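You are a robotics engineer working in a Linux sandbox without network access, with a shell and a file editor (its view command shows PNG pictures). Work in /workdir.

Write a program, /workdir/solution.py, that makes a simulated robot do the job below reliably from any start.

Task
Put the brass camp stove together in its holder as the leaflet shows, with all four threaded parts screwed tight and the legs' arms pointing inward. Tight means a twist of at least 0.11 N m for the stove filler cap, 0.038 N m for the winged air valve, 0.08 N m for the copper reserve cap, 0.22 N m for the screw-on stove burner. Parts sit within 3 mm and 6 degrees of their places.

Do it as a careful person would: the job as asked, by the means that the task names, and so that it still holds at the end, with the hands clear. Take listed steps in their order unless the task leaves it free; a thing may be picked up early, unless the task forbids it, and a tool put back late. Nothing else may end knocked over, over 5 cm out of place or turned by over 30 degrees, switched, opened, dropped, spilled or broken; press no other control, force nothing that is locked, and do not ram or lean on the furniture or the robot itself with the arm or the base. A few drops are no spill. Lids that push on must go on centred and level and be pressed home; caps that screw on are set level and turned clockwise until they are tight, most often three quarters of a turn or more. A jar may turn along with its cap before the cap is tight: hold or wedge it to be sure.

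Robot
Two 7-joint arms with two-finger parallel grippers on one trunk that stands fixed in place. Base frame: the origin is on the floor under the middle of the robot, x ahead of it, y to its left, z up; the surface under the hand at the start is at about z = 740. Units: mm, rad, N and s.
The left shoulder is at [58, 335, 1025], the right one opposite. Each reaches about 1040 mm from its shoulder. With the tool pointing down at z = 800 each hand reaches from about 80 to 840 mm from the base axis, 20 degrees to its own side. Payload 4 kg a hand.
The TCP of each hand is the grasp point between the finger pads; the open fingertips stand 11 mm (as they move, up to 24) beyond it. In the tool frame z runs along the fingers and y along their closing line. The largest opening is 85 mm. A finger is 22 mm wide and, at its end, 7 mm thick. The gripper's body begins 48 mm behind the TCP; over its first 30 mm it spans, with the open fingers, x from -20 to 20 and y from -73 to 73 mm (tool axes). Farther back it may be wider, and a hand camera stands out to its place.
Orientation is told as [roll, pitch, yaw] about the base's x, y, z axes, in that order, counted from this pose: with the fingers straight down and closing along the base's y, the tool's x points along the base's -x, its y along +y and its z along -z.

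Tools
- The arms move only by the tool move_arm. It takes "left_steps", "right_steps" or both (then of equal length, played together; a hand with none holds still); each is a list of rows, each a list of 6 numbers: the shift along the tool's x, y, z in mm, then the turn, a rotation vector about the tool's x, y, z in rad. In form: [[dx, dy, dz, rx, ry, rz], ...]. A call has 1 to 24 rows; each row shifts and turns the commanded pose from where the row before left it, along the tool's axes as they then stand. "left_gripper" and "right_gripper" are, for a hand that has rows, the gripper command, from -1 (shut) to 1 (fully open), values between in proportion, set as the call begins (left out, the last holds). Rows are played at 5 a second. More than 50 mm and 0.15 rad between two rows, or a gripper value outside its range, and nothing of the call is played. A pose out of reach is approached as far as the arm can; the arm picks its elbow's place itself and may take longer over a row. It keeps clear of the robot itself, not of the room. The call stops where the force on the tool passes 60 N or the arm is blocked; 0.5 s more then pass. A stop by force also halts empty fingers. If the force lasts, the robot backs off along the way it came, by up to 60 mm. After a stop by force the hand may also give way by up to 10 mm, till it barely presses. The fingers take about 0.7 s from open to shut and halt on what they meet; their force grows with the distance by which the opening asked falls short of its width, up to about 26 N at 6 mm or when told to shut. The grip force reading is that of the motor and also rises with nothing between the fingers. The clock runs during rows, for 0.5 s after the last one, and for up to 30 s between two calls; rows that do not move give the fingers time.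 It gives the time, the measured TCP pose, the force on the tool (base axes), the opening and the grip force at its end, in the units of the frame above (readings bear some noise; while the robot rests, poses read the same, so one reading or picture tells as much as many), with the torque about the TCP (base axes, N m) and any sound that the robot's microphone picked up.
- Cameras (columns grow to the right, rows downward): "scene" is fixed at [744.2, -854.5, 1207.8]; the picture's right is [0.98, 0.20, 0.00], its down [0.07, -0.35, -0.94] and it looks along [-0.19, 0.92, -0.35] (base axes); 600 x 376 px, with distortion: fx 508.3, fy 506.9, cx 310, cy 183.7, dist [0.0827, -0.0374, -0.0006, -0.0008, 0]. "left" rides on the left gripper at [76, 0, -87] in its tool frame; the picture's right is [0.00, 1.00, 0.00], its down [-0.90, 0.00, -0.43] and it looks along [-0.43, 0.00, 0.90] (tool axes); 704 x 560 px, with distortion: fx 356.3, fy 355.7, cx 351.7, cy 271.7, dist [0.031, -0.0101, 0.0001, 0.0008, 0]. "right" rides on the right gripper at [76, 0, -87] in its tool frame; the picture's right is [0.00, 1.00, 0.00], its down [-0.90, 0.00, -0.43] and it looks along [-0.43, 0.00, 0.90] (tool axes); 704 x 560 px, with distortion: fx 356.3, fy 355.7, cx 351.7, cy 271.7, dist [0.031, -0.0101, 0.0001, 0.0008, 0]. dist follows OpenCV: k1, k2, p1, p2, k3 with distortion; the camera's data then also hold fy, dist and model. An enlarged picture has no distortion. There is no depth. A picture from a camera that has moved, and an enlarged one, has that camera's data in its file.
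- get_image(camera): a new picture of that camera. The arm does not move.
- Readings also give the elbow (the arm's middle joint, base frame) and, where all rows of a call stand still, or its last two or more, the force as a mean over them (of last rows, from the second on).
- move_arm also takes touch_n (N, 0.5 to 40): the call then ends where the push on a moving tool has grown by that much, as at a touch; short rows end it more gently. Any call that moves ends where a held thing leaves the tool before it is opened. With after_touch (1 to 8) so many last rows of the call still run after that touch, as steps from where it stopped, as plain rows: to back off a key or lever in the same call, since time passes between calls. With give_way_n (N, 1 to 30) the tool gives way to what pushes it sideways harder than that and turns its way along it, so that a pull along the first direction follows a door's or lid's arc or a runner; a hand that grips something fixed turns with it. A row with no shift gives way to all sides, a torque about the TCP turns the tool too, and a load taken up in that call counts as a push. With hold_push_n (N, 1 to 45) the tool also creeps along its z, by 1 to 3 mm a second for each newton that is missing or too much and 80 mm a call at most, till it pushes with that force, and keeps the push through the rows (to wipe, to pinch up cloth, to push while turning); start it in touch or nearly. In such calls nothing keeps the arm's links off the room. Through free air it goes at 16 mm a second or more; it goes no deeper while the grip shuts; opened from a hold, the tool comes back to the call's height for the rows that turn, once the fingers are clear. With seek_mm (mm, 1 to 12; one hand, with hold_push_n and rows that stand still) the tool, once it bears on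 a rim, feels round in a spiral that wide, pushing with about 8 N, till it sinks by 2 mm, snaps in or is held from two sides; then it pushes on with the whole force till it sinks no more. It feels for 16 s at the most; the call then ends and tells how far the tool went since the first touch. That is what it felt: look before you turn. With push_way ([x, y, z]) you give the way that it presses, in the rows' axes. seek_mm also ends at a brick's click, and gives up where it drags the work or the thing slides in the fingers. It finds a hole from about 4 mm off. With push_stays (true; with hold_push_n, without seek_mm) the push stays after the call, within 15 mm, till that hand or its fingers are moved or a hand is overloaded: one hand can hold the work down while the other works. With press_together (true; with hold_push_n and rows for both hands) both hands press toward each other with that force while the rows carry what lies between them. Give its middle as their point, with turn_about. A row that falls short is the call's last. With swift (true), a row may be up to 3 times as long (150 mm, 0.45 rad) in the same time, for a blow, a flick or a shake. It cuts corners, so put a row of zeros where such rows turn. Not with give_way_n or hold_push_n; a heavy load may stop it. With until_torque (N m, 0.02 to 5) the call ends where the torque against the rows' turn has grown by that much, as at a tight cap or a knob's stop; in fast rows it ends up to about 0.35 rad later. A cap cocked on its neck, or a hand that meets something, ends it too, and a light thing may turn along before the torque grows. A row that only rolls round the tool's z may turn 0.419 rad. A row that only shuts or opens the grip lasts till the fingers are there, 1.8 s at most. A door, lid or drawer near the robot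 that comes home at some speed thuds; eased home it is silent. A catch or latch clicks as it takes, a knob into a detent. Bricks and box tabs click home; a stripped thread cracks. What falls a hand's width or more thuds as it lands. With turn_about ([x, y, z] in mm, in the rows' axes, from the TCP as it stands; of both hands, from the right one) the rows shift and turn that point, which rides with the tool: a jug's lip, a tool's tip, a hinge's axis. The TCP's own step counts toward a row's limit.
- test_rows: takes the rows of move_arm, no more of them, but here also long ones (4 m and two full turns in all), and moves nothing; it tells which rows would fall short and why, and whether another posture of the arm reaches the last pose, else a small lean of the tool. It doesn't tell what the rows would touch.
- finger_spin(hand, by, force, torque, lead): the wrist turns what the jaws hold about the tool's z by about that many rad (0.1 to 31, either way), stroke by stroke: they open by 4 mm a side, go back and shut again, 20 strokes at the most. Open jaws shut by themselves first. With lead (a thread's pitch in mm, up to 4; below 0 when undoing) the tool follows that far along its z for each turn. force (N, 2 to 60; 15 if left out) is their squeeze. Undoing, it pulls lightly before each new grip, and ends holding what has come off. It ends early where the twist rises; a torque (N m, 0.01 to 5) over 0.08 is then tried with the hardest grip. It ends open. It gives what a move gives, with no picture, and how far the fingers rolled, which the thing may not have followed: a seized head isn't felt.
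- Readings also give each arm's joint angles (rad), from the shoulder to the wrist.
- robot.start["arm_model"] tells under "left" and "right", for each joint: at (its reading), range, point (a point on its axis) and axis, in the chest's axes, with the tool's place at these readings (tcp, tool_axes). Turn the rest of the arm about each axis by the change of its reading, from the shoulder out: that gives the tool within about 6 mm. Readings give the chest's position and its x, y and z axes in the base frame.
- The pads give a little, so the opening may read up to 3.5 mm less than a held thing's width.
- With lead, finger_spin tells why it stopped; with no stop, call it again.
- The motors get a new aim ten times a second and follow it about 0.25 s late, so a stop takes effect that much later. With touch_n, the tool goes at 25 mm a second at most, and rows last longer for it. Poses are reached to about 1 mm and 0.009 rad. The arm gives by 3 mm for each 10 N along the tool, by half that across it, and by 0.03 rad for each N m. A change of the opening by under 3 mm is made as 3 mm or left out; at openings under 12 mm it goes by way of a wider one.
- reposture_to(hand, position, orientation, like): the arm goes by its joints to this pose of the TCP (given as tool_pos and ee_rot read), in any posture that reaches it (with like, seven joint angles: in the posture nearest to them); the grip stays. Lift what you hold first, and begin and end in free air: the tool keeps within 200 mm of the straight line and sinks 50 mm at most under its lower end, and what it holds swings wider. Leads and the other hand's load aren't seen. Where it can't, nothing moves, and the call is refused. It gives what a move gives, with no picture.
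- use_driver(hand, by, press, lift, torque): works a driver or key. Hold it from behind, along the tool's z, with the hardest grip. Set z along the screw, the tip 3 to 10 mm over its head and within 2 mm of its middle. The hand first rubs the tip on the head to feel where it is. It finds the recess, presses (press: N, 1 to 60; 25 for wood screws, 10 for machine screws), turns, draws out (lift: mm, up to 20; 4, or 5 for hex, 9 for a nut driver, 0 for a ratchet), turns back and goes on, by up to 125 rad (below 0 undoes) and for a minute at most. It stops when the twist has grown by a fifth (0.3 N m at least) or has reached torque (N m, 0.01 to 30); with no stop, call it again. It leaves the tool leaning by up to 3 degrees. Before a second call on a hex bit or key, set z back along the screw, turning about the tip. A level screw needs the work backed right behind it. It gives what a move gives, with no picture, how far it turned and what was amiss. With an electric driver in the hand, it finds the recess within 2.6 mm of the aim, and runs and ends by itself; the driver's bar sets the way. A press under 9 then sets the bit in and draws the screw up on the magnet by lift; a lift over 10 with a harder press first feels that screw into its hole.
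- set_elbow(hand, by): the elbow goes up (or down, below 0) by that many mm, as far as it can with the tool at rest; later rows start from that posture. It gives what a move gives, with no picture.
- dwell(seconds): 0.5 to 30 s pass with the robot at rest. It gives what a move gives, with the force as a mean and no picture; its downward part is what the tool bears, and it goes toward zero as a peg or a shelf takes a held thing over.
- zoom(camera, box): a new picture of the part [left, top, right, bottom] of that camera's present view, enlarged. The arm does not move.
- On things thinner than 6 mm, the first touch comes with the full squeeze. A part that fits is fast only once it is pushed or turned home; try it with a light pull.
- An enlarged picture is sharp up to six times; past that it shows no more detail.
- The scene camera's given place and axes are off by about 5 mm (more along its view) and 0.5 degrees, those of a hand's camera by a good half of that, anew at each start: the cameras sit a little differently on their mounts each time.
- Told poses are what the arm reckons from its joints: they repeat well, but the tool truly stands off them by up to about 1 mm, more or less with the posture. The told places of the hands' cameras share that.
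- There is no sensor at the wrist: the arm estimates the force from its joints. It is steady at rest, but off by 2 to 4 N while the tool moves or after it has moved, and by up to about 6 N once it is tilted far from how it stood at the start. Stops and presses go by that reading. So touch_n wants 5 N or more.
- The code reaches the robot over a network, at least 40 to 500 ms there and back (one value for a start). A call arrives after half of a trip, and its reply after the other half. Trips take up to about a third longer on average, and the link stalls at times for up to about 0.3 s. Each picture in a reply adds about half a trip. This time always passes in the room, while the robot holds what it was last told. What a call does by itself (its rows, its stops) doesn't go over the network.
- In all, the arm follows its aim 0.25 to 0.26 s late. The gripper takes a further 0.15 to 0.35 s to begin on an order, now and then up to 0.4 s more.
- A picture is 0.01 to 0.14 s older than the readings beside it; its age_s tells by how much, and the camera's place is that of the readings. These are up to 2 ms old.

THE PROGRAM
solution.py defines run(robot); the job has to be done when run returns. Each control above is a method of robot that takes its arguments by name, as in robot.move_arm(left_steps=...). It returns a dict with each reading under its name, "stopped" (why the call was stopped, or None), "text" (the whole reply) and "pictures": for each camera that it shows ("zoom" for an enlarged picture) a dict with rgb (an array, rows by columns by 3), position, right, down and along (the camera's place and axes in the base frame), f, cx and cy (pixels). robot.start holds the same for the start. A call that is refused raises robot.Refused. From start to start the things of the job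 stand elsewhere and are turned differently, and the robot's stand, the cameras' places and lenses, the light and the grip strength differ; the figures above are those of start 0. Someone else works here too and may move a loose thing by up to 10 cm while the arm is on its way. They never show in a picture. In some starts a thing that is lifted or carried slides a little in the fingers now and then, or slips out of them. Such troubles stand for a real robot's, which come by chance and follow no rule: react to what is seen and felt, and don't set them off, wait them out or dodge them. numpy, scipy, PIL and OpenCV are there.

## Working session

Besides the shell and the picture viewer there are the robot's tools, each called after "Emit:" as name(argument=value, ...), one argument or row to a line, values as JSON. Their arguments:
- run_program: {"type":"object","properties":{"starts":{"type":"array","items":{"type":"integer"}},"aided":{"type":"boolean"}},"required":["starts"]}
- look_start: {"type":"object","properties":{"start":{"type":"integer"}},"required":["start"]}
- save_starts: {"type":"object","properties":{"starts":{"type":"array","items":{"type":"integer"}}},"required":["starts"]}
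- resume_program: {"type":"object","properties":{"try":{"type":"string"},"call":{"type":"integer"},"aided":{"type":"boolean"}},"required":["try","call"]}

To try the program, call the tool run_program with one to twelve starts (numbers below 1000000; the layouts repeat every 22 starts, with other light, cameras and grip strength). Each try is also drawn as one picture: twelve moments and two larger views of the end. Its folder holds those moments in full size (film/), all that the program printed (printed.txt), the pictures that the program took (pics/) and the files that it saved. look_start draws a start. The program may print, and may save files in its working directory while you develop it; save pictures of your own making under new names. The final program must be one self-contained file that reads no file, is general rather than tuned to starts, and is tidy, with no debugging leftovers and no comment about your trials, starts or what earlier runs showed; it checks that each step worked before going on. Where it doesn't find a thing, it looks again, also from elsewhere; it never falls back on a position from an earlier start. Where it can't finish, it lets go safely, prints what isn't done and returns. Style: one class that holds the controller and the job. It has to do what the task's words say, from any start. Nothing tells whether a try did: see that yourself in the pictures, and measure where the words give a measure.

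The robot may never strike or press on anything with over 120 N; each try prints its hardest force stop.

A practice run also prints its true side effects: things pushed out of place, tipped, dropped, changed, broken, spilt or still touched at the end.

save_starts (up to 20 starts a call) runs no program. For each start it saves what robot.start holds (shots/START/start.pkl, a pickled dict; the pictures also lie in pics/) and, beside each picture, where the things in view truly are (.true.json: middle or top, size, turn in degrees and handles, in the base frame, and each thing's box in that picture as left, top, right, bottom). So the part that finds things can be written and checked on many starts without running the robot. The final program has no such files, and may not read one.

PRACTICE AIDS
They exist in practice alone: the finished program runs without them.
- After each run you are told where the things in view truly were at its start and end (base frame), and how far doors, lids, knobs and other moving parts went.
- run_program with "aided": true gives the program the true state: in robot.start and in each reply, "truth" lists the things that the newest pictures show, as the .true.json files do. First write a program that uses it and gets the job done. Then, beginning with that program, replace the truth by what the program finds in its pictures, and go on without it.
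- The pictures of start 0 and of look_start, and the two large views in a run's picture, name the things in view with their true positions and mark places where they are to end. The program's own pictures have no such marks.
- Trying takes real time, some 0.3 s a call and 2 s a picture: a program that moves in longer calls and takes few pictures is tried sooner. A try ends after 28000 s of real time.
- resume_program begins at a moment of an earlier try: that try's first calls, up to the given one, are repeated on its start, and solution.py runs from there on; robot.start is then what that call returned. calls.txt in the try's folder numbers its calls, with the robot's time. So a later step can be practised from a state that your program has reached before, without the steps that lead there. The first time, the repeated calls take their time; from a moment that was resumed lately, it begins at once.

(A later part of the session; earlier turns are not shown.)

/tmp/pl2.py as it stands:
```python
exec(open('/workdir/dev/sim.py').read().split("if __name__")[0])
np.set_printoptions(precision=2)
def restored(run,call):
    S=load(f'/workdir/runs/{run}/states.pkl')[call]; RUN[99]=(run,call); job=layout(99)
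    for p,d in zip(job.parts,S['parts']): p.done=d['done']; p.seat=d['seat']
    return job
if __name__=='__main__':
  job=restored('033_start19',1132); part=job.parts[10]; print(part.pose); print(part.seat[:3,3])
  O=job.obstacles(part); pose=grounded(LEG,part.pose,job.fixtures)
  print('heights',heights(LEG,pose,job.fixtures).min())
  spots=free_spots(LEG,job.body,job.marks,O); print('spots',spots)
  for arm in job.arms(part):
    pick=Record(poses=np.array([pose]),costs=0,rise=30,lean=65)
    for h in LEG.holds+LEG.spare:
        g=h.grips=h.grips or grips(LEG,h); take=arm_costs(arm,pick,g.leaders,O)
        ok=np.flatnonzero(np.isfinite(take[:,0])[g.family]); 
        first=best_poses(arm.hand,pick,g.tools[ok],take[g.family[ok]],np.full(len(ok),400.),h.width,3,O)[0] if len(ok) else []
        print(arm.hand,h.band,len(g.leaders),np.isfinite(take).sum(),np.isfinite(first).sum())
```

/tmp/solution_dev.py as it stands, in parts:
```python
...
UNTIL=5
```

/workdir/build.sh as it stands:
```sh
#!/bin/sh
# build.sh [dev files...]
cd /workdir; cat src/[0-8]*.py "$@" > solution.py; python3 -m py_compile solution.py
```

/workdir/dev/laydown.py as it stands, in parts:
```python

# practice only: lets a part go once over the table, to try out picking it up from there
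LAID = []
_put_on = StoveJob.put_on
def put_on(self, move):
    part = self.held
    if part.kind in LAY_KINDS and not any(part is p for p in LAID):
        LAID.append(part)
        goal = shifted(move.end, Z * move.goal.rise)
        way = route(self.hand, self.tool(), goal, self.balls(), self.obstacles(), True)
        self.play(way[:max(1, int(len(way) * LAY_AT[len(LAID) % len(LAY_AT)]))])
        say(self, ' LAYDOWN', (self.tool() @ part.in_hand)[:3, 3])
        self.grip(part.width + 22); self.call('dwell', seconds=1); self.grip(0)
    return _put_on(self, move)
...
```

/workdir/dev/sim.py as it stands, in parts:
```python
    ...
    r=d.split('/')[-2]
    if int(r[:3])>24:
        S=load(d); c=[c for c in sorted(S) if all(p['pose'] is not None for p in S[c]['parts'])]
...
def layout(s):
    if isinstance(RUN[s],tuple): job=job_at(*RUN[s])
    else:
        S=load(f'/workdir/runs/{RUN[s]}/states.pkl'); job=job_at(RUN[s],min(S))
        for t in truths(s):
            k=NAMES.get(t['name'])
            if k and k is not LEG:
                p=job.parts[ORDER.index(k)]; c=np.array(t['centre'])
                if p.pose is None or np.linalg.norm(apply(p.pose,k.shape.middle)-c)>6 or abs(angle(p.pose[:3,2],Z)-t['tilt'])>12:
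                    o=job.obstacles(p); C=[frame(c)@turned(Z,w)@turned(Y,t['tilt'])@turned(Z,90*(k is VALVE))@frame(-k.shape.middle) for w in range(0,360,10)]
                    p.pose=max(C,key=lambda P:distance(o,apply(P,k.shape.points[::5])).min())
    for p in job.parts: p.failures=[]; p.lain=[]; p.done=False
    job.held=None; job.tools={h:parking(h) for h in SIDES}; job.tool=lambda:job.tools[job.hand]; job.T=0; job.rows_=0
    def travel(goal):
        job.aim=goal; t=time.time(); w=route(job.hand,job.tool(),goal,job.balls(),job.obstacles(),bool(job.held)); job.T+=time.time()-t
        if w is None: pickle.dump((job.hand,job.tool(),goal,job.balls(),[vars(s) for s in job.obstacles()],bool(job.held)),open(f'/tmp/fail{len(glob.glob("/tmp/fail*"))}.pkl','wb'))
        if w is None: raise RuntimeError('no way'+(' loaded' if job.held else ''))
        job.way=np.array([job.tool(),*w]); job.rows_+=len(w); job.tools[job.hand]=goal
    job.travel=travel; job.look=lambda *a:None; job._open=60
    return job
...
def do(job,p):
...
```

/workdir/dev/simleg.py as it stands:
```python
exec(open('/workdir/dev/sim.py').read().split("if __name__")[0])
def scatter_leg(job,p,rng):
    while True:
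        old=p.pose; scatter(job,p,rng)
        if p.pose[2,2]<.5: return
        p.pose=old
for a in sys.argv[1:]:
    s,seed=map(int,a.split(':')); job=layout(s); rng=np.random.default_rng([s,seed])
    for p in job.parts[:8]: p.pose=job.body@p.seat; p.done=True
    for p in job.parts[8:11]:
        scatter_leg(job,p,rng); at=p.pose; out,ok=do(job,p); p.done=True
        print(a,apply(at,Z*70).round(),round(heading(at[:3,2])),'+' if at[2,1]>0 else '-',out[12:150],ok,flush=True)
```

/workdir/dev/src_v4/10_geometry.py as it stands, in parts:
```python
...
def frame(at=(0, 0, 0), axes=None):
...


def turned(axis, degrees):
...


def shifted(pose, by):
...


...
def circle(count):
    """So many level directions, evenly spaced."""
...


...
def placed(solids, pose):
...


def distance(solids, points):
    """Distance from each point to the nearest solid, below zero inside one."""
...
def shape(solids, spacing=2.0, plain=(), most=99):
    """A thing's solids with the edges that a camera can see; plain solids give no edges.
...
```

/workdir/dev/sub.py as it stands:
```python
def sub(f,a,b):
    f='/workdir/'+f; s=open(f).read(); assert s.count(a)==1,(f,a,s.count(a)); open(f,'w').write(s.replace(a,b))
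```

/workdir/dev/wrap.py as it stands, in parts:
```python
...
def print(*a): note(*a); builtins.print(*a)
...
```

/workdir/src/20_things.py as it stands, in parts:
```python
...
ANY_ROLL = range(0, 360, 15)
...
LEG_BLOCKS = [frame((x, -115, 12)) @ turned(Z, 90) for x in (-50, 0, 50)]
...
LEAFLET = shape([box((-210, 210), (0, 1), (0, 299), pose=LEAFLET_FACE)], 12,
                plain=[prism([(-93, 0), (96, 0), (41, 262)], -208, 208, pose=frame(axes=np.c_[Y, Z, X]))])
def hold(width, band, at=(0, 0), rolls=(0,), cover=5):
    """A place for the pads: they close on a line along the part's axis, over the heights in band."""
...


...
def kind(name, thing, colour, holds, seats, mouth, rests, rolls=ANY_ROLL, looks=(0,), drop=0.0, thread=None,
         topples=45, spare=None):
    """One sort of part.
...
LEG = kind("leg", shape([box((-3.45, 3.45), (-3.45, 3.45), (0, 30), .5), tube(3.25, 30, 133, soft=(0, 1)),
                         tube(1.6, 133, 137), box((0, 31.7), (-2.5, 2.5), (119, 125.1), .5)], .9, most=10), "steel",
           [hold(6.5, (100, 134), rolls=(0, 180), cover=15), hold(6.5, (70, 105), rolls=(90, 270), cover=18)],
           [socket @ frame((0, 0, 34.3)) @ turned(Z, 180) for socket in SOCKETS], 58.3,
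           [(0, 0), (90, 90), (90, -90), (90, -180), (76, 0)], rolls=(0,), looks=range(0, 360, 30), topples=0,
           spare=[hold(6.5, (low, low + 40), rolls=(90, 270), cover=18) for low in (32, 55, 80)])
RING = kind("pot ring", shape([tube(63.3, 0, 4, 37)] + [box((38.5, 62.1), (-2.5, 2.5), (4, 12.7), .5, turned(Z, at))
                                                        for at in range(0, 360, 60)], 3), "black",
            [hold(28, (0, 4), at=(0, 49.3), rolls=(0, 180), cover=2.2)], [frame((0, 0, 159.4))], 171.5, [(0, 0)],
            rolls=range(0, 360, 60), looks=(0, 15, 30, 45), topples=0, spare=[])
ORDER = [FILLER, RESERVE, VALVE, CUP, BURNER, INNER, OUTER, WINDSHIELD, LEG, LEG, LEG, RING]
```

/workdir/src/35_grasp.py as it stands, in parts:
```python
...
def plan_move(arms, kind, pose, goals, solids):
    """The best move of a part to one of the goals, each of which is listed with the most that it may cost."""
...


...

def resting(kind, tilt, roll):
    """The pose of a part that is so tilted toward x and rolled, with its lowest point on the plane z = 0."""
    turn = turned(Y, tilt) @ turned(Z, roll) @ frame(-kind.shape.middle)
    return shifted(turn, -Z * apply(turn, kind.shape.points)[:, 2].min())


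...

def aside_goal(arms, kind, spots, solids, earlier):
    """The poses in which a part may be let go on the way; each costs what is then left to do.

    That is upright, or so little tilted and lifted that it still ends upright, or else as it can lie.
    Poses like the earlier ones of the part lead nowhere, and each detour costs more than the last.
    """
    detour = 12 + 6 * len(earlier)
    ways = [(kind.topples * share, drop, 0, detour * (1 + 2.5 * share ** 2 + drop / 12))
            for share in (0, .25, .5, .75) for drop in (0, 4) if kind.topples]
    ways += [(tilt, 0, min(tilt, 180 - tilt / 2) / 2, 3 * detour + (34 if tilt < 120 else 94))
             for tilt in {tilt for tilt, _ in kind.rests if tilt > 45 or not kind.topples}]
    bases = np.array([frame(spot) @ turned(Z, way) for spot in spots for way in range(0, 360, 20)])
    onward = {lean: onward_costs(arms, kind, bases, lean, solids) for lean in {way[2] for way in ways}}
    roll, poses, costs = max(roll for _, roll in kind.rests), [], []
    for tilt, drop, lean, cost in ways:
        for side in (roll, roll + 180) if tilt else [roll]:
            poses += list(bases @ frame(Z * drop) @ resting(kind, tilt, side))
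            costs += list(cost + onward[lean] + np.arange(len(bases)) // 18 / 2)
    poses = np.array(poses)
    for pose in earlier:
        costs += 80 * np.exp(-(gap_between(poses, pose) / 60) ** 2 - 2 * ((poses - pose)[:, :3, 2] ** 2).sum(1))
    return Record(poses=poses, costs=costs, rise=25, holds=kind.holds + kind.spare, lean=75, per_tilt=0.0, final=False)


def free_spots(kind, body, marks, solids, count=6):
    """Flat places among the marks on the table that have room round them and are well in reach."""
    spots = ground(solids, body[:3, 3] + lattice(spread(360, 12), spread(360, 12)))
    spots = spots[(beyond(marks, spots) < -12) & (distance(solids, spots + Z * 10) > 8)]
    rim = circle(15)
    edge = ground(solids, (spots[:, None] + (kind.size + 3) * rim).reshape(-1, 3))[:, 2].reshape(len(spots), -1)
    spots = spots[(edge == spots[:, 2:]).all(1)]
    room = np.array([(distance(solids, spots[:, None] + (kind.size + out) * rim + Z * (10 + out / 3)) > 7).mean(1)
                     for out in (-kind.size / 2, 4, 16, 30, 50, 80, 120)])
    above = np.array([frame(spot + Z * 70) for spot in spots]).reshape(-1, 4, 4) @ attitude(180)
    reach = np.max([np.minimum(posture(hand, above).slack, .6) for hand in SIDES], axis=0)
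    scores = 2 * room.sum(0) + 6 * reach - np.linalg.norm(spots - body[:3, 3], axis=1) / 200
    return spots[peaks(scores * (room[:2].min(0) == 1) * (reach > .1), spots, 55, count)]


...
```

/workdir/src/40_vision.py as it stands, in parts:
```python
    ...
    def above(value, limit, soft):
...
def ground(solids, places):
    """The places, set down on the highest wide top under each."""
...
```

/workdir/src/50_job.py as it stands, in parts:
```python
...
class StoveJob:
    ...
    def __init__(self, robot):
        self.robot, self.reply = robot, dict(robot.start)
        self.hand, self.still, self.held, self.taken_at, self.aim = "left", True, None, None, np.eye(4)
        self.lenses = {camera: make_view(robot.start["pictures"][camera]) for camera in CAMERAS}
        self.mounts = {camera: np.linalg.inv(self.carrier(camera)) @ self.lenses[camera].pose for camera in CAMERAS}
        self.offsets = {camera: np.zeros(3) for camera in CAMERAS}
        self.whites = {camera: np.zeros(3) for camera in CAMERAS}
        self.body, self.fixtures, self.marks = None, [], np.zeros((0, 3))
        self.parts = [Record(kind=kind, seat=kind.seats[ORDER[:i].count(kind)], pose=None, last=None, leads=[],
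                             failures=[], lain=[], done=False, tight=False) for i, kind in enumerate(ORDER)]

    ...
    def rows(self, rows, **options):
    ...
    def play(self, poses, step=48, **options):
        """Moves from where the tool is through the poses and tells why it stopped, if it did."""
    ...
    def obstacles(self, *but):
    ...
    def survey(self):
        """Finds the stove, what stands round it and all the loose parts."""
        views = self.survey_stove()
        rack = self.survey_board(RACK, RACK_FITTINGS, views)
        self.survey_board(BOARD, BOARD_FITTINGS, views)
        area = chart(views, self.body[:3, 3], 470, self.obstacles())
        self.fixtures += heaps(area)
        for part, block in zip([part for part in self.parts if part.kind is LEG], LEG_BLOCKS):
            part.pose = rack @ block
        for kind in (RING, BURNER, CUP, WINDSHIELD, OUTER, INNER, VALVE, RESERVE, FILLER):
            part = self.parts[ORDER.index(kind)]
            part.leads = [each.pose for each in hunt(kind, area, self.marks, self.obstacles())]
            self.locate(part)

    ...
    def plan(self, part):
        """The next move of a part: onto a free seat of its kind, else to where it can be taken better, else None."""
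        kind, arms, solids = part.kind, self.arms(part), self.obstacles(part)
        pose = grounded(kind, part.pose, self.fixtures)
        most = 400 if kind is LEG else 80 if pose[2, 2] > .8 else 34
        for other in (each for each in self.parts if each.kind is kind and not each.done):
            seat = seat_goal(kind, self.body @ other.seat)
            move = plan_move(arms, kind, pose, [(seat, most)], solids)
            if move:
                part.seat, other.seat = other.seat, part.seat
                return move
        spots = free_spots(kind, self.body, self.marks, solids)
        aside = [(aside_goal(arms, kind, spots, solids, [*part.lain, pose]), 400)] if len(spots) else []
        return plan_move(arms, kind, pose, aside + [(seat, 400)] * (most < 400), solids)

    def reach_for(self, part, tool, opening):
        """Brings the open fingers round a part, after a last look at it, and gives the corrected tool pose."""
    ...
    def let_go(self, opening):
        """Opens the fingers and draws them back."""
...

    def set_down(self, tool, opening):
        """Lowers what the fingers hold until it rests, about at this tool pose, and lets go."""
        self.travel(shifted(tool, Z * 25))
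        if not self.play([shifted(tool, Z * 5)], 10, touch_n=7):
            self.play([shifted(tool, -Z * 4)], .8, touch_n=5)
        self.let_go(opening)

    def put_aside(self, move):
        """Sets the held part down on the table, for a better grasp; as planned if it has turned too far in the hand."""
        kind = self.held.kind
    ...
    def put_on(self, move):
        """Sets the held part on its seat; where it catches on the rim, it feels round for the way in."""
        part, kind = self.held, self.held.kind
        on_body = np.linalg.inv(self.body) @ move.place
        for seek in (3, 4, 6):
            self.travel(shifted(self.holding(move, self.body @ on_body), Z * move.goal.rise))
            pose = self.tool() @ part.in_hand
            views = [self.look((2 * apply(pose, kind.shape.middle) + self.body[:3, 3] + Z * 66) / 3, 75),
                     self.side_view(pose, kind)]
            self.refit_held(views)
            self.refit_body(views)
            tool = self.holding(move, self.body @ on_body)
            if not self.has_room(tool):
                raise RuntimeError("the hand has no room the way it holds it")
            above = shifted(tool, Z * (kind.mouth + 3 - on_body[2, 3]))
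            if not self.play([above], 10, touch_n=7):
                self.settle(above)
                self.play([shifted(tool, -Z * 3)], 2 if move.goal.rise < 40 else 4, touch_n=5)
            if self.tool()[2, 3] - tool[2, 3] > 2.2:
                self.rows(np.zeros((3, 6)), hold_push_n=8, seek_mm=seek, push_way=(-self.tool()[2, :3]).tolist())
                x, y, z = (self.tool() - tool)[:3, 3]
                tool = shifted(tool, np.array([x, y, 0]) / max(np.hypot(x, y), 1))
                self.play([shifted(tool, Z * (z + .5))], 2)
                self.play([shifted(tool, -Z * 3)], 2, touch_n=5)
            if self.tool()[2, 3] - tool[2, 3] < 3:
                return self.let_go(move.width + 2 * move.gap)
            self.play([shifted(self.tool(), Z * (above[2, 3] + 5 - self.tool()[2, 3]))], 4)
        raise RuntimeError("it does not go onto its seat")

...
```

View /tmp/a.png

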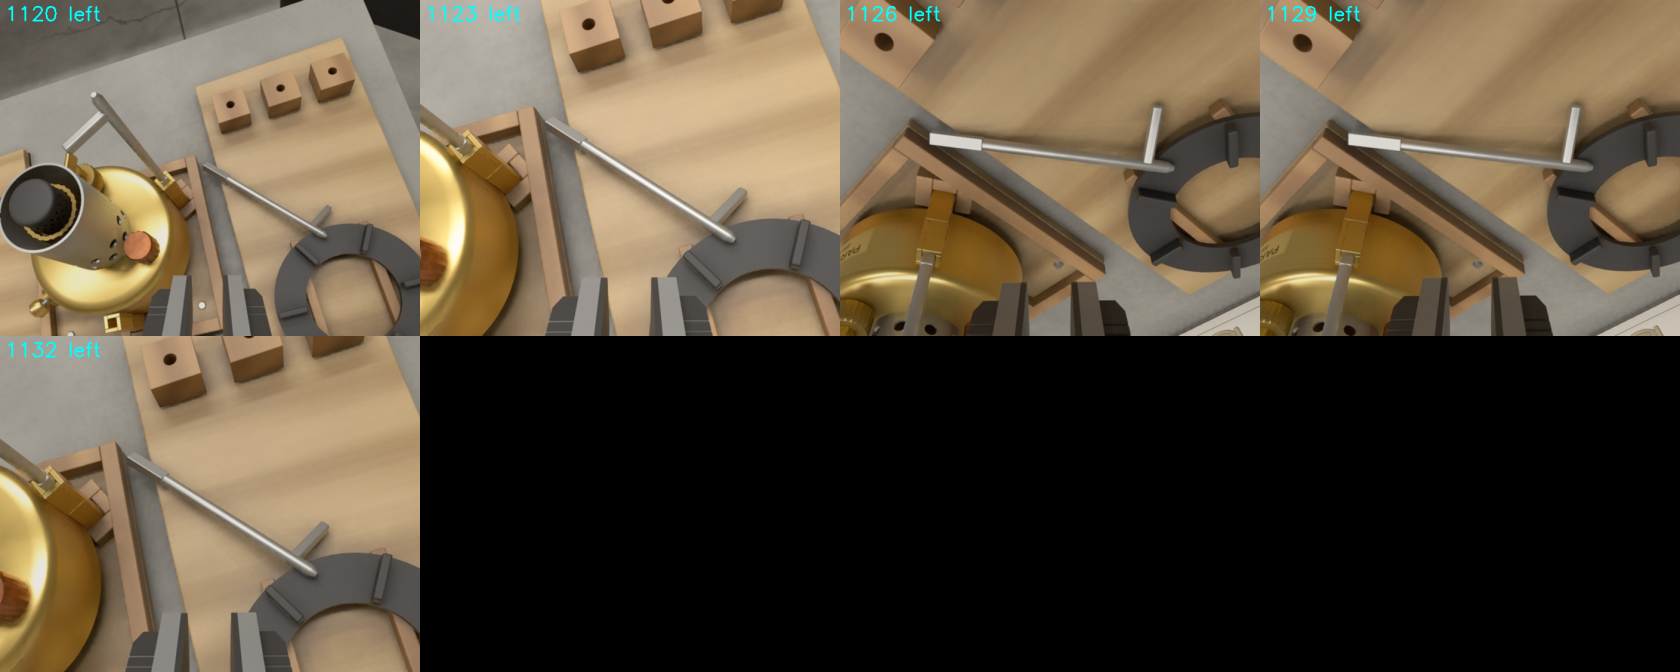

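```bash
cd /workdir; export OMP_NUM_THREADS=1 OPENBLAS_NUM_THREADS=1; cp -r src dev/src_v5; cat > /tmp/e4.py <<'EOF'
import sys; sys.path.insert(0,'/tmp')
from sub import sub
sub('src/35_grasp.py','''    poses = np.array(poses)
    for pose in earlier:
''','''    poses = np.array(poses)
    costs = np.where(has_footing(kind, poses, solids), costs, np.inf)
    for pose in earlier:
''')
sub('src/35_grasp.py','''def aside_goal(arms, kind, spots, solids, earlier):
''','''def has_footing(kind, poses, solids):
    """Tells for each pose whether all of the part lies over one flat top, with nothing in its way."""
    points = kind.shape.points[::len(kind.shape.points) // 40]
    points = points @ poses[:, :3, :3].transpose(0, 2, 1) + poses[:, None, :3, 3]
    under = ground(solids, points.reshape(-1, 3)).reshape(points.shape)
    return (np.ptp(under[..., 2], axis=1) == 0) & (distance(solids, under + Z * 10).min(1) > 7)


def aside_goal(arms, kind, spots, solids, earlier):
''')
sub('src/35_grasp.py','''    rim = circle(15)
    edge = ground(solids, (spots[:, None] + (kind.size + 3) * rim).reshape(-1, 3))[:, 2].reshape(len(spots), -1)
    spots = spots[(edge == spots[:, 2:]).all(1)]
    room = np.array([(distance(solids, spots[:, None] + (kind.size + out) * rim + Z * (10 + out / 3)) > 7).mean(1)
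                     for out in (-kind.size / 2, 4, 16, 30, 50, 80, 120)])
''','''    rim, size = circle(15), min(kind.size, 46)
    edge = ground(solids, (spots[:, None] + (size + 3) * rim).reshape(-1, 3))[:, 2].reshape(len(spots), -1)
    spots = spots[(edge == spots[:, 2:]).all(1)]
    room = np.array([(distance(solids, spots[:, None] + (size + out) * rim + Z * (10 + out / 3)) > 7).mean(1)
                     for out in (-size / 2, 4, 16, 30, 50, 80, 120)])
''')
EOF
python3 /tmp/e4.py; cat > /tmp/pl3.py <<'EOF'
exec(open('/tmp/pl2.py').read().split("if __name__=='__main__':\n  job")[0].replace("""exec(open('/workdir/dev/sim.py').read().split("if __name__")[0])""",open('/workdir/dev/sim.py').read().split("if __name__")[0]))
job=restored('033_start19',1132); part=job.parts[10]
print(free_spots(LEG,job.body,job.marks,job.obstacles(part))); print(do(job,part))
EOF
python3 /tmp/pl3.py; (timeout 500 python3 dev/simleg.py 0:1 2:1 4:1 6:1 8:1 > /tmp/s1 2>&1 &); timeout 500 python3 dev/simleg.py 1:1 3:1 5:1 9:1 12:1 > /tmp/s2 2>&1; sleep 20; cat /tmp/s1 /tmp/s2 | cut -c1-190
```

```text
[[457.37 -39.55 740.  ]]
('leg     t 84 | l c119 w6 g6 25/14>76 18s n22 h172 | l c123 w6 g6 11/11>76 2s n19 h124 | l c151 w6 g6 26/50>0 2s n15 h109 | l c13 w6 g6 0/0>S 0s n27 h323 ', True)
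0:1 [462. -53. 743.] 92 -  NOGRASP 19s False
0:1 [441. 130. 772.] -34 -  | r c116 w6 g6 21/55>S 1s n13 h215  True
0:1 [483. -63. 743.] -52 -  | r c110 w6 g6 0/14>76 7s n24 h178 | r c128 w6 g6 41/35>0 4s n25 h132 | r c14 w6 g6 0/0>S 0s n24 h234  True
2:1 [240.  43. 760.] 171 -  | r c143 w6 g6 6/70>S 0s n36 h257  True
2:1 [425.  18. 772.] -176 -  | r c80 w6 g6 36/40>S 0s n29 h301  True
2:1 [602. -47. 752.] -58 +  NOGRASP 3s False
4:1 [441.  91. 755.] 14 +  NOGRASP 10s False
4:1 [502. 116. 755.] 71 -  NOGRASP 5s False
4:1 [454. -31. 760.] -148 -  | r c97 w6 g6 31/45>S 0s n23 h232  True
6:1 [460.  44. 743.] 6 -  | r c191 w6 g6 5/85>S 1s n55 h255  True
6:1 [419. 157. 755.] 46 -  | r c116 w6 g6 5/9>76 13s n31 h203 | l c113 w6 g6 26/50>S 1s n36 h266  True
6:1 [513.   8. 760.] 104 -  | r c195 w6 g3 9/85>S 2s n16 h206  True
8:1 [397. 179. 772.] 5 -  | l c73 w6 g6 51/25>S 0s n54 h304  True
8:1 [378. 189. 755.] 49 +  | l c181 w6 g6 5/85>S 1s n30 h183  True
8:1 [359. -67. 760.] 151 -  | r c99 w6 g6 31/45>S 0s n20 h223  True
1:1 [412. 186. 755.] 163 -  | l c110 w6 g6 0/0>90 23s n30 h211 | l c183 w6 g6 5/85>S 1s n111 h382  True
1:1 [434.   5. 743.] 3 -  NOGRASP 4s False
1:1 [444. 171. 755.] -135 -  NOGRASP 7s False
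3:1 [465. -33. 760.] -34 -  | r c54 w6 g6 56/20>S 0s n14 h218  True
3:1 [463. 173. 755.] -149 -  NOGRASP 17s False
3:1 [372. 137. 755.] -149 +  | r c183 w6 g6 5/85>S 2s n33 h294  True
5:1 [171. 151. 743.] -140 -  NOGRASP 4s False
5:1 [298.   3. 743.] 62 +  | r c115 w6 g6 0/14>76 6s n18 h134 | r c65 w6 g6 56/20>S 0s n17 h213  True
5:1 [282.  55. 743.] 133 -  NOGRASP 3s False
9:1 [593.  23. 760.] 150 -  | r c135 w6 g6 11/65>S 2s n17 h225  True
9:1 [567.  46. 743.] 114 -  NOGRASP 3s False
9:1 [447. 168. 755.] -76 -  NOGRASP 6s False
12:1 [407.  94. 755.] -11 -  NOGRASP 16s False
12:1 [ 500. -114.  760.] 20 -  | r c105 w6 g6 26/50>S 1s n16 h204  True
12:1 [523. -85. 743.] 116 +  | l c203 w6 g6 0/90>S 2s n36 h210  True
```

```bash
cd /workdir; export OMP_NUM_THREADS=1 OPENBLAS_NUM_THREADS=1; cat > /tmp/e5.py <<'EOF'
import sys; sys.path.insert(0,'/tmp')
from sub import sub
sub('src/35_grasp.py','''def resting(kind, tilt, roll):
''','''def rack_goal(hole):
    """The poses in which a leg may be stood back in its hole in the rack, to be taken from above."""
    return Record(poses=np.array([hole @ turned(Z, roll) for roll in ANY_ROLL]), costs=0, rise=30,
                  holds=LEG.holds + LEG.spare, lean=95, per_tilt=0.0, final=False)


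def resting(kind, tilt, roll):
''')
sub('src/35_grasp.py','''             for tilt in {tilt for tilt, _ in kind.rests if tilt > 45 or not kind.topples}]
''','''             for tilt in {tilt for tilt, _ in kind.rests if tilt > 45 or kind is RING}]
''')
sub('src/50_job.py','''            part.pose = rack @ block
''','''            part.pose = part.hole = rack @ block
''')
sub('src/50_job.py','''        spots = free_spots(kind, self.body, self.marks, solids)
        aside = [(aside_goal(arms, kind, spots, solids, [*part.lain, pose]), 400)] if len(spots) else []
        return plan_move(arms, kind, pose, aside + [(seat, 400)] * (most < 400), solids)
''','''        spots = free_spots(kind, self.body, self.marks, solids)
        goals = [aside_goal(arms, kind, spots, solids, [*part.lain, pose])] if len(spots) else []
        goals.append(rack_goal(part.hole) if kind is LEG else seat)
        return plan_move(arms, kind, pose, [(goal, 400) for goal in goals], solids)
''')
sub('dev/sim.py','''    for p in job.parts: p.failures=[]; p.lain=[]; p.done=False
''','''    for p in job.parts: p.failures=[]; p.lain=[]; p.done=False
    rack=[x for x in job.fixtures if abs(x.radius-np.hypot(80,165))<.1][0].pose
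    for p,b in zip(job.parts[8:11],LEG_BLOCKS): p.hole=rack@b
''')
EOF
python3 /tmp/e5.py; python3 /tmp/pl3.py; (timeout 500 python3 dev/simleg.py 0:1 2:1 4:1 6:1 8:1 > /tmp/s1 2>&1 &); timeout 500 python3 dev/simleg.py 1:1 3:1 5:1 9:1 12:1 > /tmp/s2 2>&1; sleep 20; cat /tmp/s1 /tmp/s2 | cut -c1-190 | grep -v -E '^[^|]*\| [^|]*True'
```

```text
[[457.37 -39.55 740.  ]]
('leg     t 84 | l c52 w6 g6 26/75>0 20s n46 h169 | l c15 w6 g6 0/0>S 0s n30 h344 ', True)
0:1 [462. -53. 743.] 92 -  NOGRASP 18s False
0:1 [483. -63. 743.] -52 -  | r c52 w6 g6 5/85>0 13s n29 h213 | r c13 w6 g6 0/0>S 0s n21 h267  True
2:1 [602. -47. 752.] -58 +  NOGRASP 4s False
4:1 [441.  91. 755.] 14 +  NOGRASP 11s False
4:1 [502. 116. 755.] 71 -  | r c53 w6 g6 5/85>0 6s n110 h214 | r c14 w6 g6 0/0>S 0s n21 h292  True
6:1 [419. 157. 755.] 46 -  | r c63 w6 g6 0/90>0 17s FAIL no way loaded | l c65 w6 g6 5/85>0 16s n26 h192 | l c14 w6 g6 0/0>S 0s n29 h292  True
1:1 [412. 186. 755.] 163 -  | l c59 w6 g6 5/85>0 25s n82 h253 | l c13 w6 g6 0/0>S 0s n27 h273  True
1:1 [434.   5. 743.] 3 -  NOGRASP 5s False
1:1 [444. 171. 755.] -135 -  | l c48 w6 g6 5/85>0 7s n17 h179 | l c14 w6 g6 0/0>S 0s n21 h257  True
3:1 [463. 173. 755.] -149 -  NOGRASP 23s False
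5:1 [171. 151. 743.] -140 -  NOGRASP 4s False
5:1 [298.   3. 743.] 62 +  | r c59 w6 g6 5/85>0 10s FAIL no way loaded | l c63 w6 g6 5/85>0 9s n33 h284 | l c15 w6 g6 0/0>S 0s n19 h278  True
5:1 [282.  55. 743.] 133 -  NOGRASP 4s False
9:1 [567.  46. 743.] 114 -  NOGRASP 4s False
9:1 [447. 168. 755.] -76 -  NOGRASP 7s False
12:1 [407.  94. 755.] -11 -  NOGRASP 20s False
```

```bash
cd /workdir; export OMP_NUM_THREADS=1 OPENBLAS_NUM_THREADS=1; cat > /tmp/e6.py <<'EOF'
import sys; sys.path.insert(0,'/tmp')
from sub import sub
sub('src/20_things.py','''           spare=[hold(6.5, (low, low + 40), rolls=(90, 270), cover=18) for low in (32, 55, 80)])
''','''           spare=[hold(6.5, (low, low + 40), rolls=(roll, roll + 180), cover=18)
                  for low in (32, 55, 80) for roll in (0, 90)])
''')
sub('dev/simleg.py',"'+' if at[2,1]>0 else '-'","'arm%+.0f'%at[2,0]")
EOF
python3 /tmp/e6.py; (timeout 550 python3 dev/simleg.py 0:1 2:1 4:1 6:1 8:1 > /tmp/s1 2>&1 &); timeout 550 python3 dev/simleg.py 1:1 3:1 5:1 9:1 12:1 > /tmp/s2 2>&1; sleep 20; cat /tmp/s1 /tmp/s2 | wc -l; cat /tmp/s1 /tmp/s2 | cut -c1-190 | grep -v -E '^[^|]*\| [^|]*True'
```

```text
30
0:1 [462. -53. 743.] 92 arm+1  | r c71 w6 g6 5/85>0 30s n66 h191 | l c22 w6 g6 0/0>S 0s n28 h285  True
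0:1 [483. -63. 743.] -52 arm-0  | r c52 w6 g6 5/85>0 14s n29 h213 | r c13 w6 g6 0/0>S 0s n21 h267  True
2:1 [602. -47. 752.] -58 arm-0  NOGRASP 4s False
4:1 [441.  91. 755.] 14 arm-0  NOGRASP 12s False
4:1 [502. 116. 755.] 71 arm+1  | r c53 w6 g6 5/85>0 10s n110 h214 | r c14 w6 g6 0/0>S 0s n21 h292  True
6:1 [419. 157. 755.] 46 arm-0  | r c63 w6 g6 0/90>0 18s FAIL no way loaded | l c65 w6 g6 5/85>0 19s n26 h192 | l c14 w6 g6 0/0>S 0s n29 h292  True
1:1 [412. 186. 755.] 163 arm-0  | l c59 w6 g6 5/85>0 34s n82 h253 | l c13 w6 g6 0/0>S 0s n27 h273  True
1:1 [434.   5. 743.] 3 arm+1  | l c65 w6 g6 0/90>0 8s n106 h292 | l c16 w6 g6 0/0>S 0s n23 h306  True
1:1 [444. 171. 755.] -135 arm+1  | l c51 w6 g6 5/85>0 13s n17 h179 | l c14 w6 g6 0/0>S 0s n21 h257  True
3:1 [463. 173. 755.] -149 arm-0  NOGRASP 23s False
5:1 [171. 151. 743.] -140 arm+1  NOGRASP 6s False
5:1 [298.   3. 743.] 62 arm-0  | r c59 w6 g6 5/85>0 11s FAIL no way loaded | l c63 w6 g6 5/85>0 11s n33 h284 | l c15 w6 g6 0/0>S 0s n19 h278  True
5:1 [282.  55. 743.] 133 arm+1  | l c55 w6 g6 5/85>0 8s n24 h222 | l c13 w6 g6 0/0>S 0s n20 h255  True
9:1 [567.  46. 743.] 114 arm+1  NOGRASP 8s False
9:1 [447. 168. 755.] -76 arm+1  NOGRASP 16s False
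12:1 [407.  94. 755.] -11 arm-0  NOGRASP 24s False
```

```bash
cd /workdir; cat > /tmp/e7.py <<'EOF'
import sys; sys.path.insert(0,'/tmp')
from sub import sub
sub('src/50_job.py','''            if self.tool()[2, 3] - tool[2, 3] > 2.2:
                self.rows(np.zeros((3, 6)), hold_push_n=8, seek_mm=seek, push_way=(-self.tool()[2, :3]).tolist())
                x, y, z = (self.tool() - tool)[:3, 3]
                tool = shifted(tool, np.array([x, y, 0]) / max(np.hypot(x, y), 1))
                self.play([shifted(tool, Z * (z + .5))], 2)
                self.play([shifted(tool, -Z * 3)], 2, touch_n=5)
            if self.tool()[2, 3] - tool[2, 3] < 3:
''','''            self.feel_in(tool, seek)
            if self.tool()[2, 3] - tool[2, 3] < 3:
''')
sub('src/50_job.py','''    def set_down(self, tool, opening):
''','''    def feel_in(self, tool, seek):
        """If the held part has caught on a rim above this tool pose, feels round for the way in."""
        if self.tool()[2, 3] - tool[2, 3] > 2.2:
            self.rows(np.zeros((3, 6)), hold_push_n=8, seek_mm=seek, push_way=(-self.tool()[2, :3]).tolist())
            x, y, z = (self.tool() - tool)[:3, 3]
            tool = shifted(tool, np.array([x, y, 0]) / max(np.hypot(x, y), 1))
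            self.play([shifted(tool, Z * (z + .5))], 2)
            self.play([shifted(tool, -Z * 3)], 2, touch_n=5)

    def set_down(self, tool, opening):
''')
sub('src/50_job.py','''            self.play([shifted(tool, -Z * 4)], .8, touch_n=5)
        self.let_go(opening)
''','''            self.play([shifted(tool, -Z * 4)], .8, touch_n=5)
        if self.held and self.held.kind is LEG and (tool @ self.held.in_hand)[2, 2] > .99:
            self.feel_in(tool, 4)
        self.let_go(opening)
''')
sub('src/50_job.py','''"""Sets the held part on its seat; where it catches on the rim, it feels round for the way in."""''','''"""Sets the held part on its seat, after a look at how it is held and where the body stands."""''')
sub('src/50_job.py','''leads=[],
                             failures=[], lain=[], done=False, tight=False) for i, kind in enumerate(ORDER)]''','''hole=None,
                             leads=[], failures=[], lain=[], done=False, tight=False) for i, kind in enumerate(ORDER)]''')
EOF
python3 /tmp/e7.py; cat > /tmp/extra.txt <<'EOF'
LAY_KINDS=[LEG]; LAY_AT=[.35,.45,.3]; TIME_LIMIT=4000; STOP_AT_SETBACK=10; UNTIL=12
def FIX(job):
    job.fixtures[:4]=[s for x, y in ((8, -8), (-8, -8)) for s in placed(LEAFLET.solids, frame((756,320,740))@turned(Z,-42) @ frame((x, y, 0)))]
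    rack=[x for x in job.fixtures if abs(x.radius-np.hypot(80,165))<.1][0].pose
    for p,b in zip(job.parts[8:11],LEG_BLOCKS): p.hole=rack@b
_plan_move = plan_move
def plan_move(arms, kind, pose, goals, solids):
    if kind is LEG and pose[2,2] < .7 and goals[0][0].final: return None
    return _plan_move(arms, kind, pose, goals, solids)
EOF
python3 dev/resume.py 025_start19 805 "$(cat /tmp/extra.txt)"; ./build.sh dev/wrap.py dev/laydown.py dev/r.py
```

```text
(no output)
```

Emit:
resume_program(
  try="025_start19",
  call=805,
  aided=true,
)

```text
start 19: the program ran to its end; ended at 2325 s after 351 calls; force stops 0; side effects: none; picture: runs/034_start19/film.png
truly, at the start (base frame, mm): spirit cup middle [410.0, 160.0, 758.0], turned 57.0 degrees; inner flame cap middle [845.0, -94.0, 749.0], turned 81.0 degrees; black outer flame cap middle [588.0, -233.0, 752.0], turned -50.0 degrees; stove windshield middle [435.0, -30.0, 775.0], turned 47.0 degrees; stove leg middle [331.0, 150.0, 820.0], turned -133.0 degrees; stove leg middle [367.0, 116.0, 820.0], turned -133.0 degrees; stove leg middle [404.0, 82.0, 820.0], turned -133.0 degrees; iron pot ring middle [496.0, 253.0, 768.0], turned -43.0 degrees; stove filler cap middle [489.0, -151.0, 751.0], turned -176.0 degrees; winged air valve middle [553.0, -206.0, 746.0], turned -43.0 degrees; copper reserve cap middle [761.0, 28.0, 761.0], turned 40.0 degrees; screw-on stove burner middle [630.0, -106.0, 769.0], turned 100.0 degrees; brass stove body middle [575.0, 57.0, 796.0], turned -45.0 degrees; stove frame board middle [434.0, 187.0, 756.0], turned -43.0 degrees; stove leaflet middle [754.0, 318.0, 873.0], turned -42.0 degrees; stove burner board middle [681.0, -79.0, 751.0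], turned -43.0 degrees
truly, at the end (base frame, mm): spirit cup middle [565.0, 56.0, 833.0], turned -3.0 degrees; black outer flame cap middle [565.0, 56.0, 882.0], turned -20.0 degrees; stove windshield middle [565.0, 56.0, 850.0], turned 77.0 degrees; stove leg middle [605.0, 96.0, 851.0], turned 45.0 degrees; stove leg middle [512.0, 71.0, 851.0], turned 165.0 degrees; stove leg middle [580.0, 2.0, 851.0], turned -75.0 degrees; iron pot ring middle [565.0, 55.0, 914.0], turned -105.0 degrees; stove filler cap middle [534.0, 24.0, 828.0], turned -174.0 degrees; winged air valve middle [534.0, 24.0, 842.0], turned -151.0 degrees; light switch rocker middle [802.0, 660.0, 1193.0], turned to 7.0 degrees (shut -7.0, open 7.0); stove frame board middle [435.0, 187.0, 756.0], turned -43.0 degrees; stove leaflet middle [754.0, 318.0, 873.0], turned -42.0 degrees; door lever middle [609.0, 907.0, 1021.0], turned to -0.0 degrees (shut 0.0, open 40.0)
truly, parts that move: light switch rocker turns from -7 (shut) to 7 (open) degrees: 7 at the start, 7 to 7 on the way, 7 at the end; door lever turns from 0 (shut) to 40 (open) degrees: -0 at the start, -0 to -0 on the way, -0 at the end
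Setback with the leg: it slipped in the fingers.
Setback with the leg: it slipped in the fingers.
Setback with the leg: it slipped in the fingers.
The stove is put together.
calls 1156 real 905 sim 2325.0
```

```bash
cd /workdir; grep -v "truth" runs/034_start19/log.txt | grep -v -E '^ *[0-9]+ +[0-9]+  (body \[|reach|picked)' | grep -v "== leg" | cut -c1-150 | head -90
```

```text
 811  1553  found r [318.8 137.9 752.7] tilt 2.6 moved 1 [2, 0.66, 0.71, 0.9]
 811  1553  plan l seat 0 cost 23 w 6 gap 6 lean 3/0 tip [  0.   0. 100.] 6s
 827  1589  LAYDOWN [440.9 128.8 847.3]
 828  1591    left_=-0.33177022274325907 [445.5 124.  970.2] F [-0.1  0.6 -0.2] Mz 0.19 gap 28.8  heard: thud
Setback with the leg: it slipped in the fingers.
 830  1594  RECOVER 0.0 32.0
hunt leg [([406, 184, 772], 0.56), ([272, 190, 744], 0.29)]
 847  1648  found l [441.7 128.6 756.1] tilt 76.2 moved 1 [2, 0.58, 0.62, 0.95]
 847  1648  plan l [318.7 138.2 752. ] 0 cost 34 w 6 gap 6 lean 11/65 tip [  6.3  -0.  114. ] 21s
 861  1692  held [ 0.7 -0.1 -3.5] [-0.   2.2  0. ] 0.68 122
 863  1695    touch=7 [327.  153.  897.4] F [0.4 1.4 1.4] Mz -0.3 gap 6.4 r2 the force on the tool ch
 864  1712    hold_=8 seek_=4 [333.  157.7 895. ] F [-3.4  5.3  7.9] Mz -0.25 gap 6.8   since the first touch: [6.0, 4.4, -2.4]
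 866  1715    touch=5 [328.6 152.7 895.4] F [-1.4  2.7  0.6] Mz -0.28 gap 6.8 r2 the force on the tool ch
 866  1715  let go at [-230.8 -115.7   22.5]
 877  1740  found l [318.8 138.4 759.5] tilt 4.1 moved 12 [3, 0.41, 0.43, 0.93]
 877  1740  plan l seat 0 cost 22 w 6 gap 6 lean 4/0 tip [  0.   0. 100.] 0s
 896  1791  held [-2.2 -0.1  6. ] [-0.   0.4  0.2] 0.71 294
 901  1801    touch=5 [618.6 108.1 914.2] F [1.3 2.2 1.7] Mz 0.23 gap 6.4 r16 the force on the tool ch
 901  1801  let go at [-0.  71.1 34.2]
 910  1811  found l [615.9 106.1 783.1] tilt 0.1 misfit [ 0.3 -0.4  0.1  0.8] [2, 0.65, 0.69, 0.86]
 916  1820  found l [355.4 103.3 753.4] tilt 3.2 moved 2 [2, 0.7, 0.77, 0.89]
 916  1820  plan l seat 0 cost 22 w 6 gap 6 lean 3/0 tip [ -0.   0. 100.] 0s
 932  1852  LAYDOWN [372.   99.6 860. ]
 933  1854    left_=-0.33177022274325907 [372.   99.7 984.3] F [-1.8  0.7  0.8] Mz 0.21 gap 28.8  heard: thud
Setback with the leg: it slipped in the fingers.
 935  1857  RECOVER 0.0 31.9
hunt leg [([427, 144, 781], 0.4), ([395, 72, 822], 0.3)]
 952  1910  found l [375.4 101.8 776.6] tilt 85.8 moved 3 [2, 0.64, 0.68, 0.94]
 952  1910  plan l [355.2 104.1 752. ] 0 cost 30 w 6 gap 6 lean 46/40 tip [  8.4  -0.  107. ] 3s
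 967  1942  held [ 0.3 -0.2 -3.7] [ 0.   0.4 -0. ] 0.69 131
 970  1947    touch=5 [359.7 108.2 878.7] F [2.3 0.4 0.5] Mz -0.03 gap 6.4 r7 the force on the tool ch
 971  1965    hold_=8 seek_=4 [360.  108.6 877.9] F [-1.7  0.6  7.6] Mz 0.16 gap 6.4   since the first touch: [0.7, 0.6, -0.7]
 973  1967    touch=5 [359.6 108.5 878.4] F [-0.9 -0.3 -0.3] Mz 0.09 gap 6.4 r3 the force on the tool ch
 973  1967  let go at [-182.2 -113.8    5.3]
 981  1978  found l [356.  104.2 753. ] tilt 3.2 moved 2 [2, 0.71, 0.76, 0.92]
 981  1978  plan r seat 0 cost 22 w 6 gap 6 lean 3/0 tip [ -0.   0. 100.] 0s
1000  2010  held [ 0.2  0.2 -0.1] [-0.2 -0.6  0.3] 0.65 292
1003  2018    touch=5 [498.1  74.9 906.6] F [-1.9  0.7  4.3] Mz -0.04 gap 6.4 
1003  2018  let go at [-61.7 -35.7  33.9]
1012  2029  found r [496.4  74.7 783.3] tilt 1.0 misfit [ 0.8 -0.2  1.   1.3] [2, 0.66, 0.71, 0.8]
1018  2038  found r [391.9  68.8 752.3] tilt 3.2 moved 1 [2, 0.66, 0.71, 0.91]
1018  2038  plan r seat 0 cost 13 w 6 gap 6 lean 3/0 tip [ -0.  -0. 100.] 0s
1032  2060  LAYDOWN [455.   42.6 831.2]
1033  2061    right=-0.33177022274325907 [455.4  42.8 956. ] F [-1.4  0.8 -0.5] Mz 0.04 gap 28.8  heard: thud
Setback with the leg: it slipped in the fingers.
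1035  2065  RECOVER 0.0 32.3
hunt leg [([432, 95, 756], 0.38), ([424, 94, 770], 0.23)]
1052  2118  found r [425.1  26.4 755.5] tilt 89.8 moved 1 [2, 0.48, 0.51, 0.96]
1052  2118  plan r [391.8  69.9 752. ] 0 cost 59 w 6 gap 6 lean 1/90 tip [ -0.  -2. 100.] 21s
1062  2162    touch=5 [435.9 126.4 776.9] F [-1.3 -1.2  2.9] Mz -0.03 gap 18.8 r8 the force on the tool ch
1068  2172  held [-0.   0.1 -0.2] [ 0.2 -0.1 -0.1] 0.64 173
1070  2175    touch=7 [402.8  51.1 872.5] F [0.2 1.5 1.3] Mz 0.12 gap 6.4 r3 the force on the tool ch
1071  2182    hold_=8 seek_=4 [405.   51.  852.1] F [0.9 2.  2. ] Mz 0.17 gap 6.4 r3 it sank and bears again, since the first touch: [1.6, 0.2, -20.2]
1073  2184    touch=5 [404.1  51.4 852.5] F [-1.1  0.2  2. ] Mz 0.15 gap 6.4 r2 the force on the tool ch
1073  2184  let go at [-132.3 -113.4    3. ]
1081  2196  found r [392.6  69.3 752.4] tilt 1.9 moved 1 [2, 0.68, 0.73, 0.93]
1081  2196  plan r seat 0 cost 19 w 6 gap 6 lean 2/0 tip [ -0.  -0. 100.] 0s
1098  2224  held [-1.1  0.2  2.1] [-0.1  0.1  0.4] 0.66 262
1103  2234    touch=5 [583.5 -12.  907.7] F [-2.  -1.7  1.4] Mz -0.05 gap 6.4 
1103  2234  let go at [ 61.7 -35.6  32.1]
1112  2245  found r [583.4 -12.7 784. ] tilt 0.8 misfit [0.7 0.5 0.8 0.1] [2, 0.58, 0.62, 0.75]
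1112  2245 == pot ring real 827
1119  2257  found l [495.5 252.9 762.4] tilt 0.2 moved 0 [2, 0.64, 0.69, 0.78]
1119  2257  plan l seat 0 cost 13 w 28 gap 6 lean 0/0 tip [-0.  49.3 -4. ] 11s
1134  2292  held [0.1 0.6 0.8] [ 0.1 -0.9 -0.1] 0.73 608
1139  2300    touch=5 [612.9  42.7 928.5] F [0.7 2.4 1.1] Mz 0.27 gap 28.0 
1139  2300  let go at [ -0.3  -0.3 158.6]
1141  2304 == pot ring real 887
1148  2312  found l [564.3  55.2 907.8] tilt 0.9 misfit [ 1.4 -0.8  0.9  0.4] [2, 0.57, 0.65, 0.58]
1155  2320 review [array([ 0.4, -0.9,  0.2,  0. ]), array([ 0.5, -0.2,  0.9,  0.1]), array([1.1, 0.2, 1.1, 2.2]), array([0.9, 0.5, 0.5, 0. ]), array([
1155  2320  RECOVER 40.0 0.0
The stove is put together.
calls 1156 real 905 sim 2325.0
```

View /workdir/runs/034_start19/film.png

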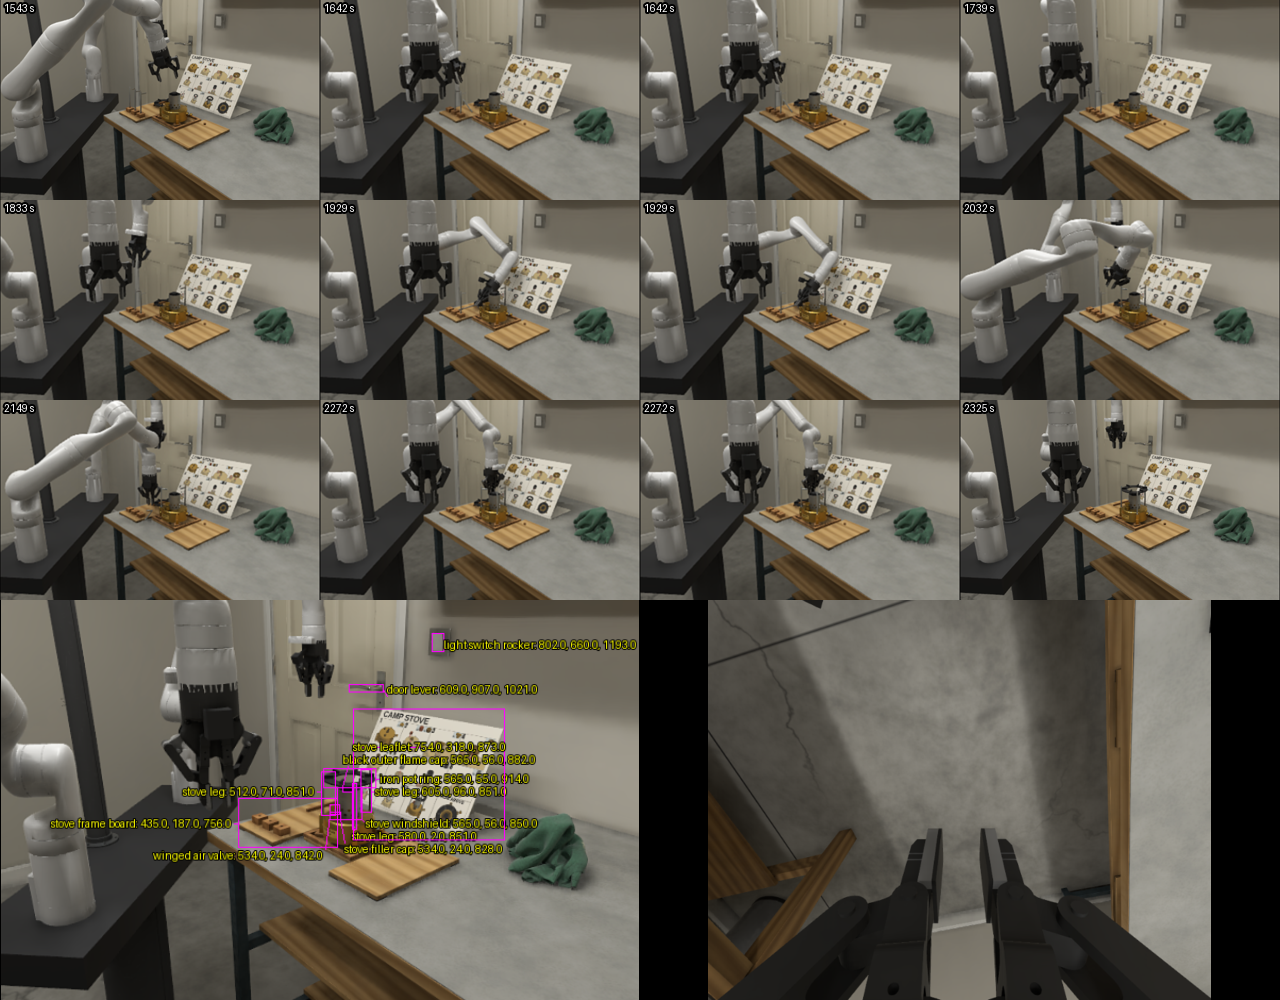

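```bash
cd /workdir; export OMP_NUM_THREADS=1 OPENBLAS_NUM_THREADS=1; cp -r src dev/src_v6; sed -i 's/if int(r\[:3\])>24:/if 24<int(r[:3])<32:/' dev/sim.py; (timeout 570 python3 dev/sim.py 0 2 4 6 8 10 12 14 16 18 > /tmp/s1 2>&1 &); timeout 570 python3 dev/sim.py 1 3 5 7 9 11 13 15 17 19 > /tmp/s2 2>&1; sleep 5; cat /tmp/s1 /tmp/s2 | grep -c total; cat /tmp/s1 /tmp/s2 | grep -E "NOGRASP|LOOP|FAIL|LOOKS|Error" | cut -c1-200; ./build.sh; awk 'length > 120' solution.py | wc -l; grep -n -i -E "open\(|pickle|truth|debug|start [0-9]" solution.py
```

```text
19
0
```

```bash
cd /workdir; cat /tmp/s1 /tmp/s2 | grep total | tr '\n' ';'; echo; cat /tmp/s1 /tmp/s2 | grep -E "NOGRASP|LOOP|FAIL|LOOKS|Error" | cut -c1-200; pgrep -af sim.py; cat src/[0-8]*.py | cmp - solution.py && echo "clean build in place"; wc -l solution.py
```

```text
0 total 107s routes 7s rows 918;2 total 24s routes 5s rows 753;4 total 37s routes 5s rows 758;6 total 30s routes 9s rows 760;8 total 41s routes 11s rows 744;10 total 27s routes 8s rows 661;12 total 37s routes 4s rows 692;14 total 36s routes 4s rows 636;16 total 42s routes 12s rows 780;18 total 33s routes 12s rows 727;1 total 92s routes 9s rows 830;3 total 35s routes 7s rows 689;5 total 36s routes 7s rows 751;7 total 55s routes 10s rows 864;9 total 27s routes 3s rows 647;11 total 39s routes 7s rows 733;13 total 33s routes 12s rows 702;15 total 24s routes 5s rows 691;17 total 23s routes 3s rows 589;19 total 26s routes 6s rows 639;
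clean build in place
1951 solution.py
```

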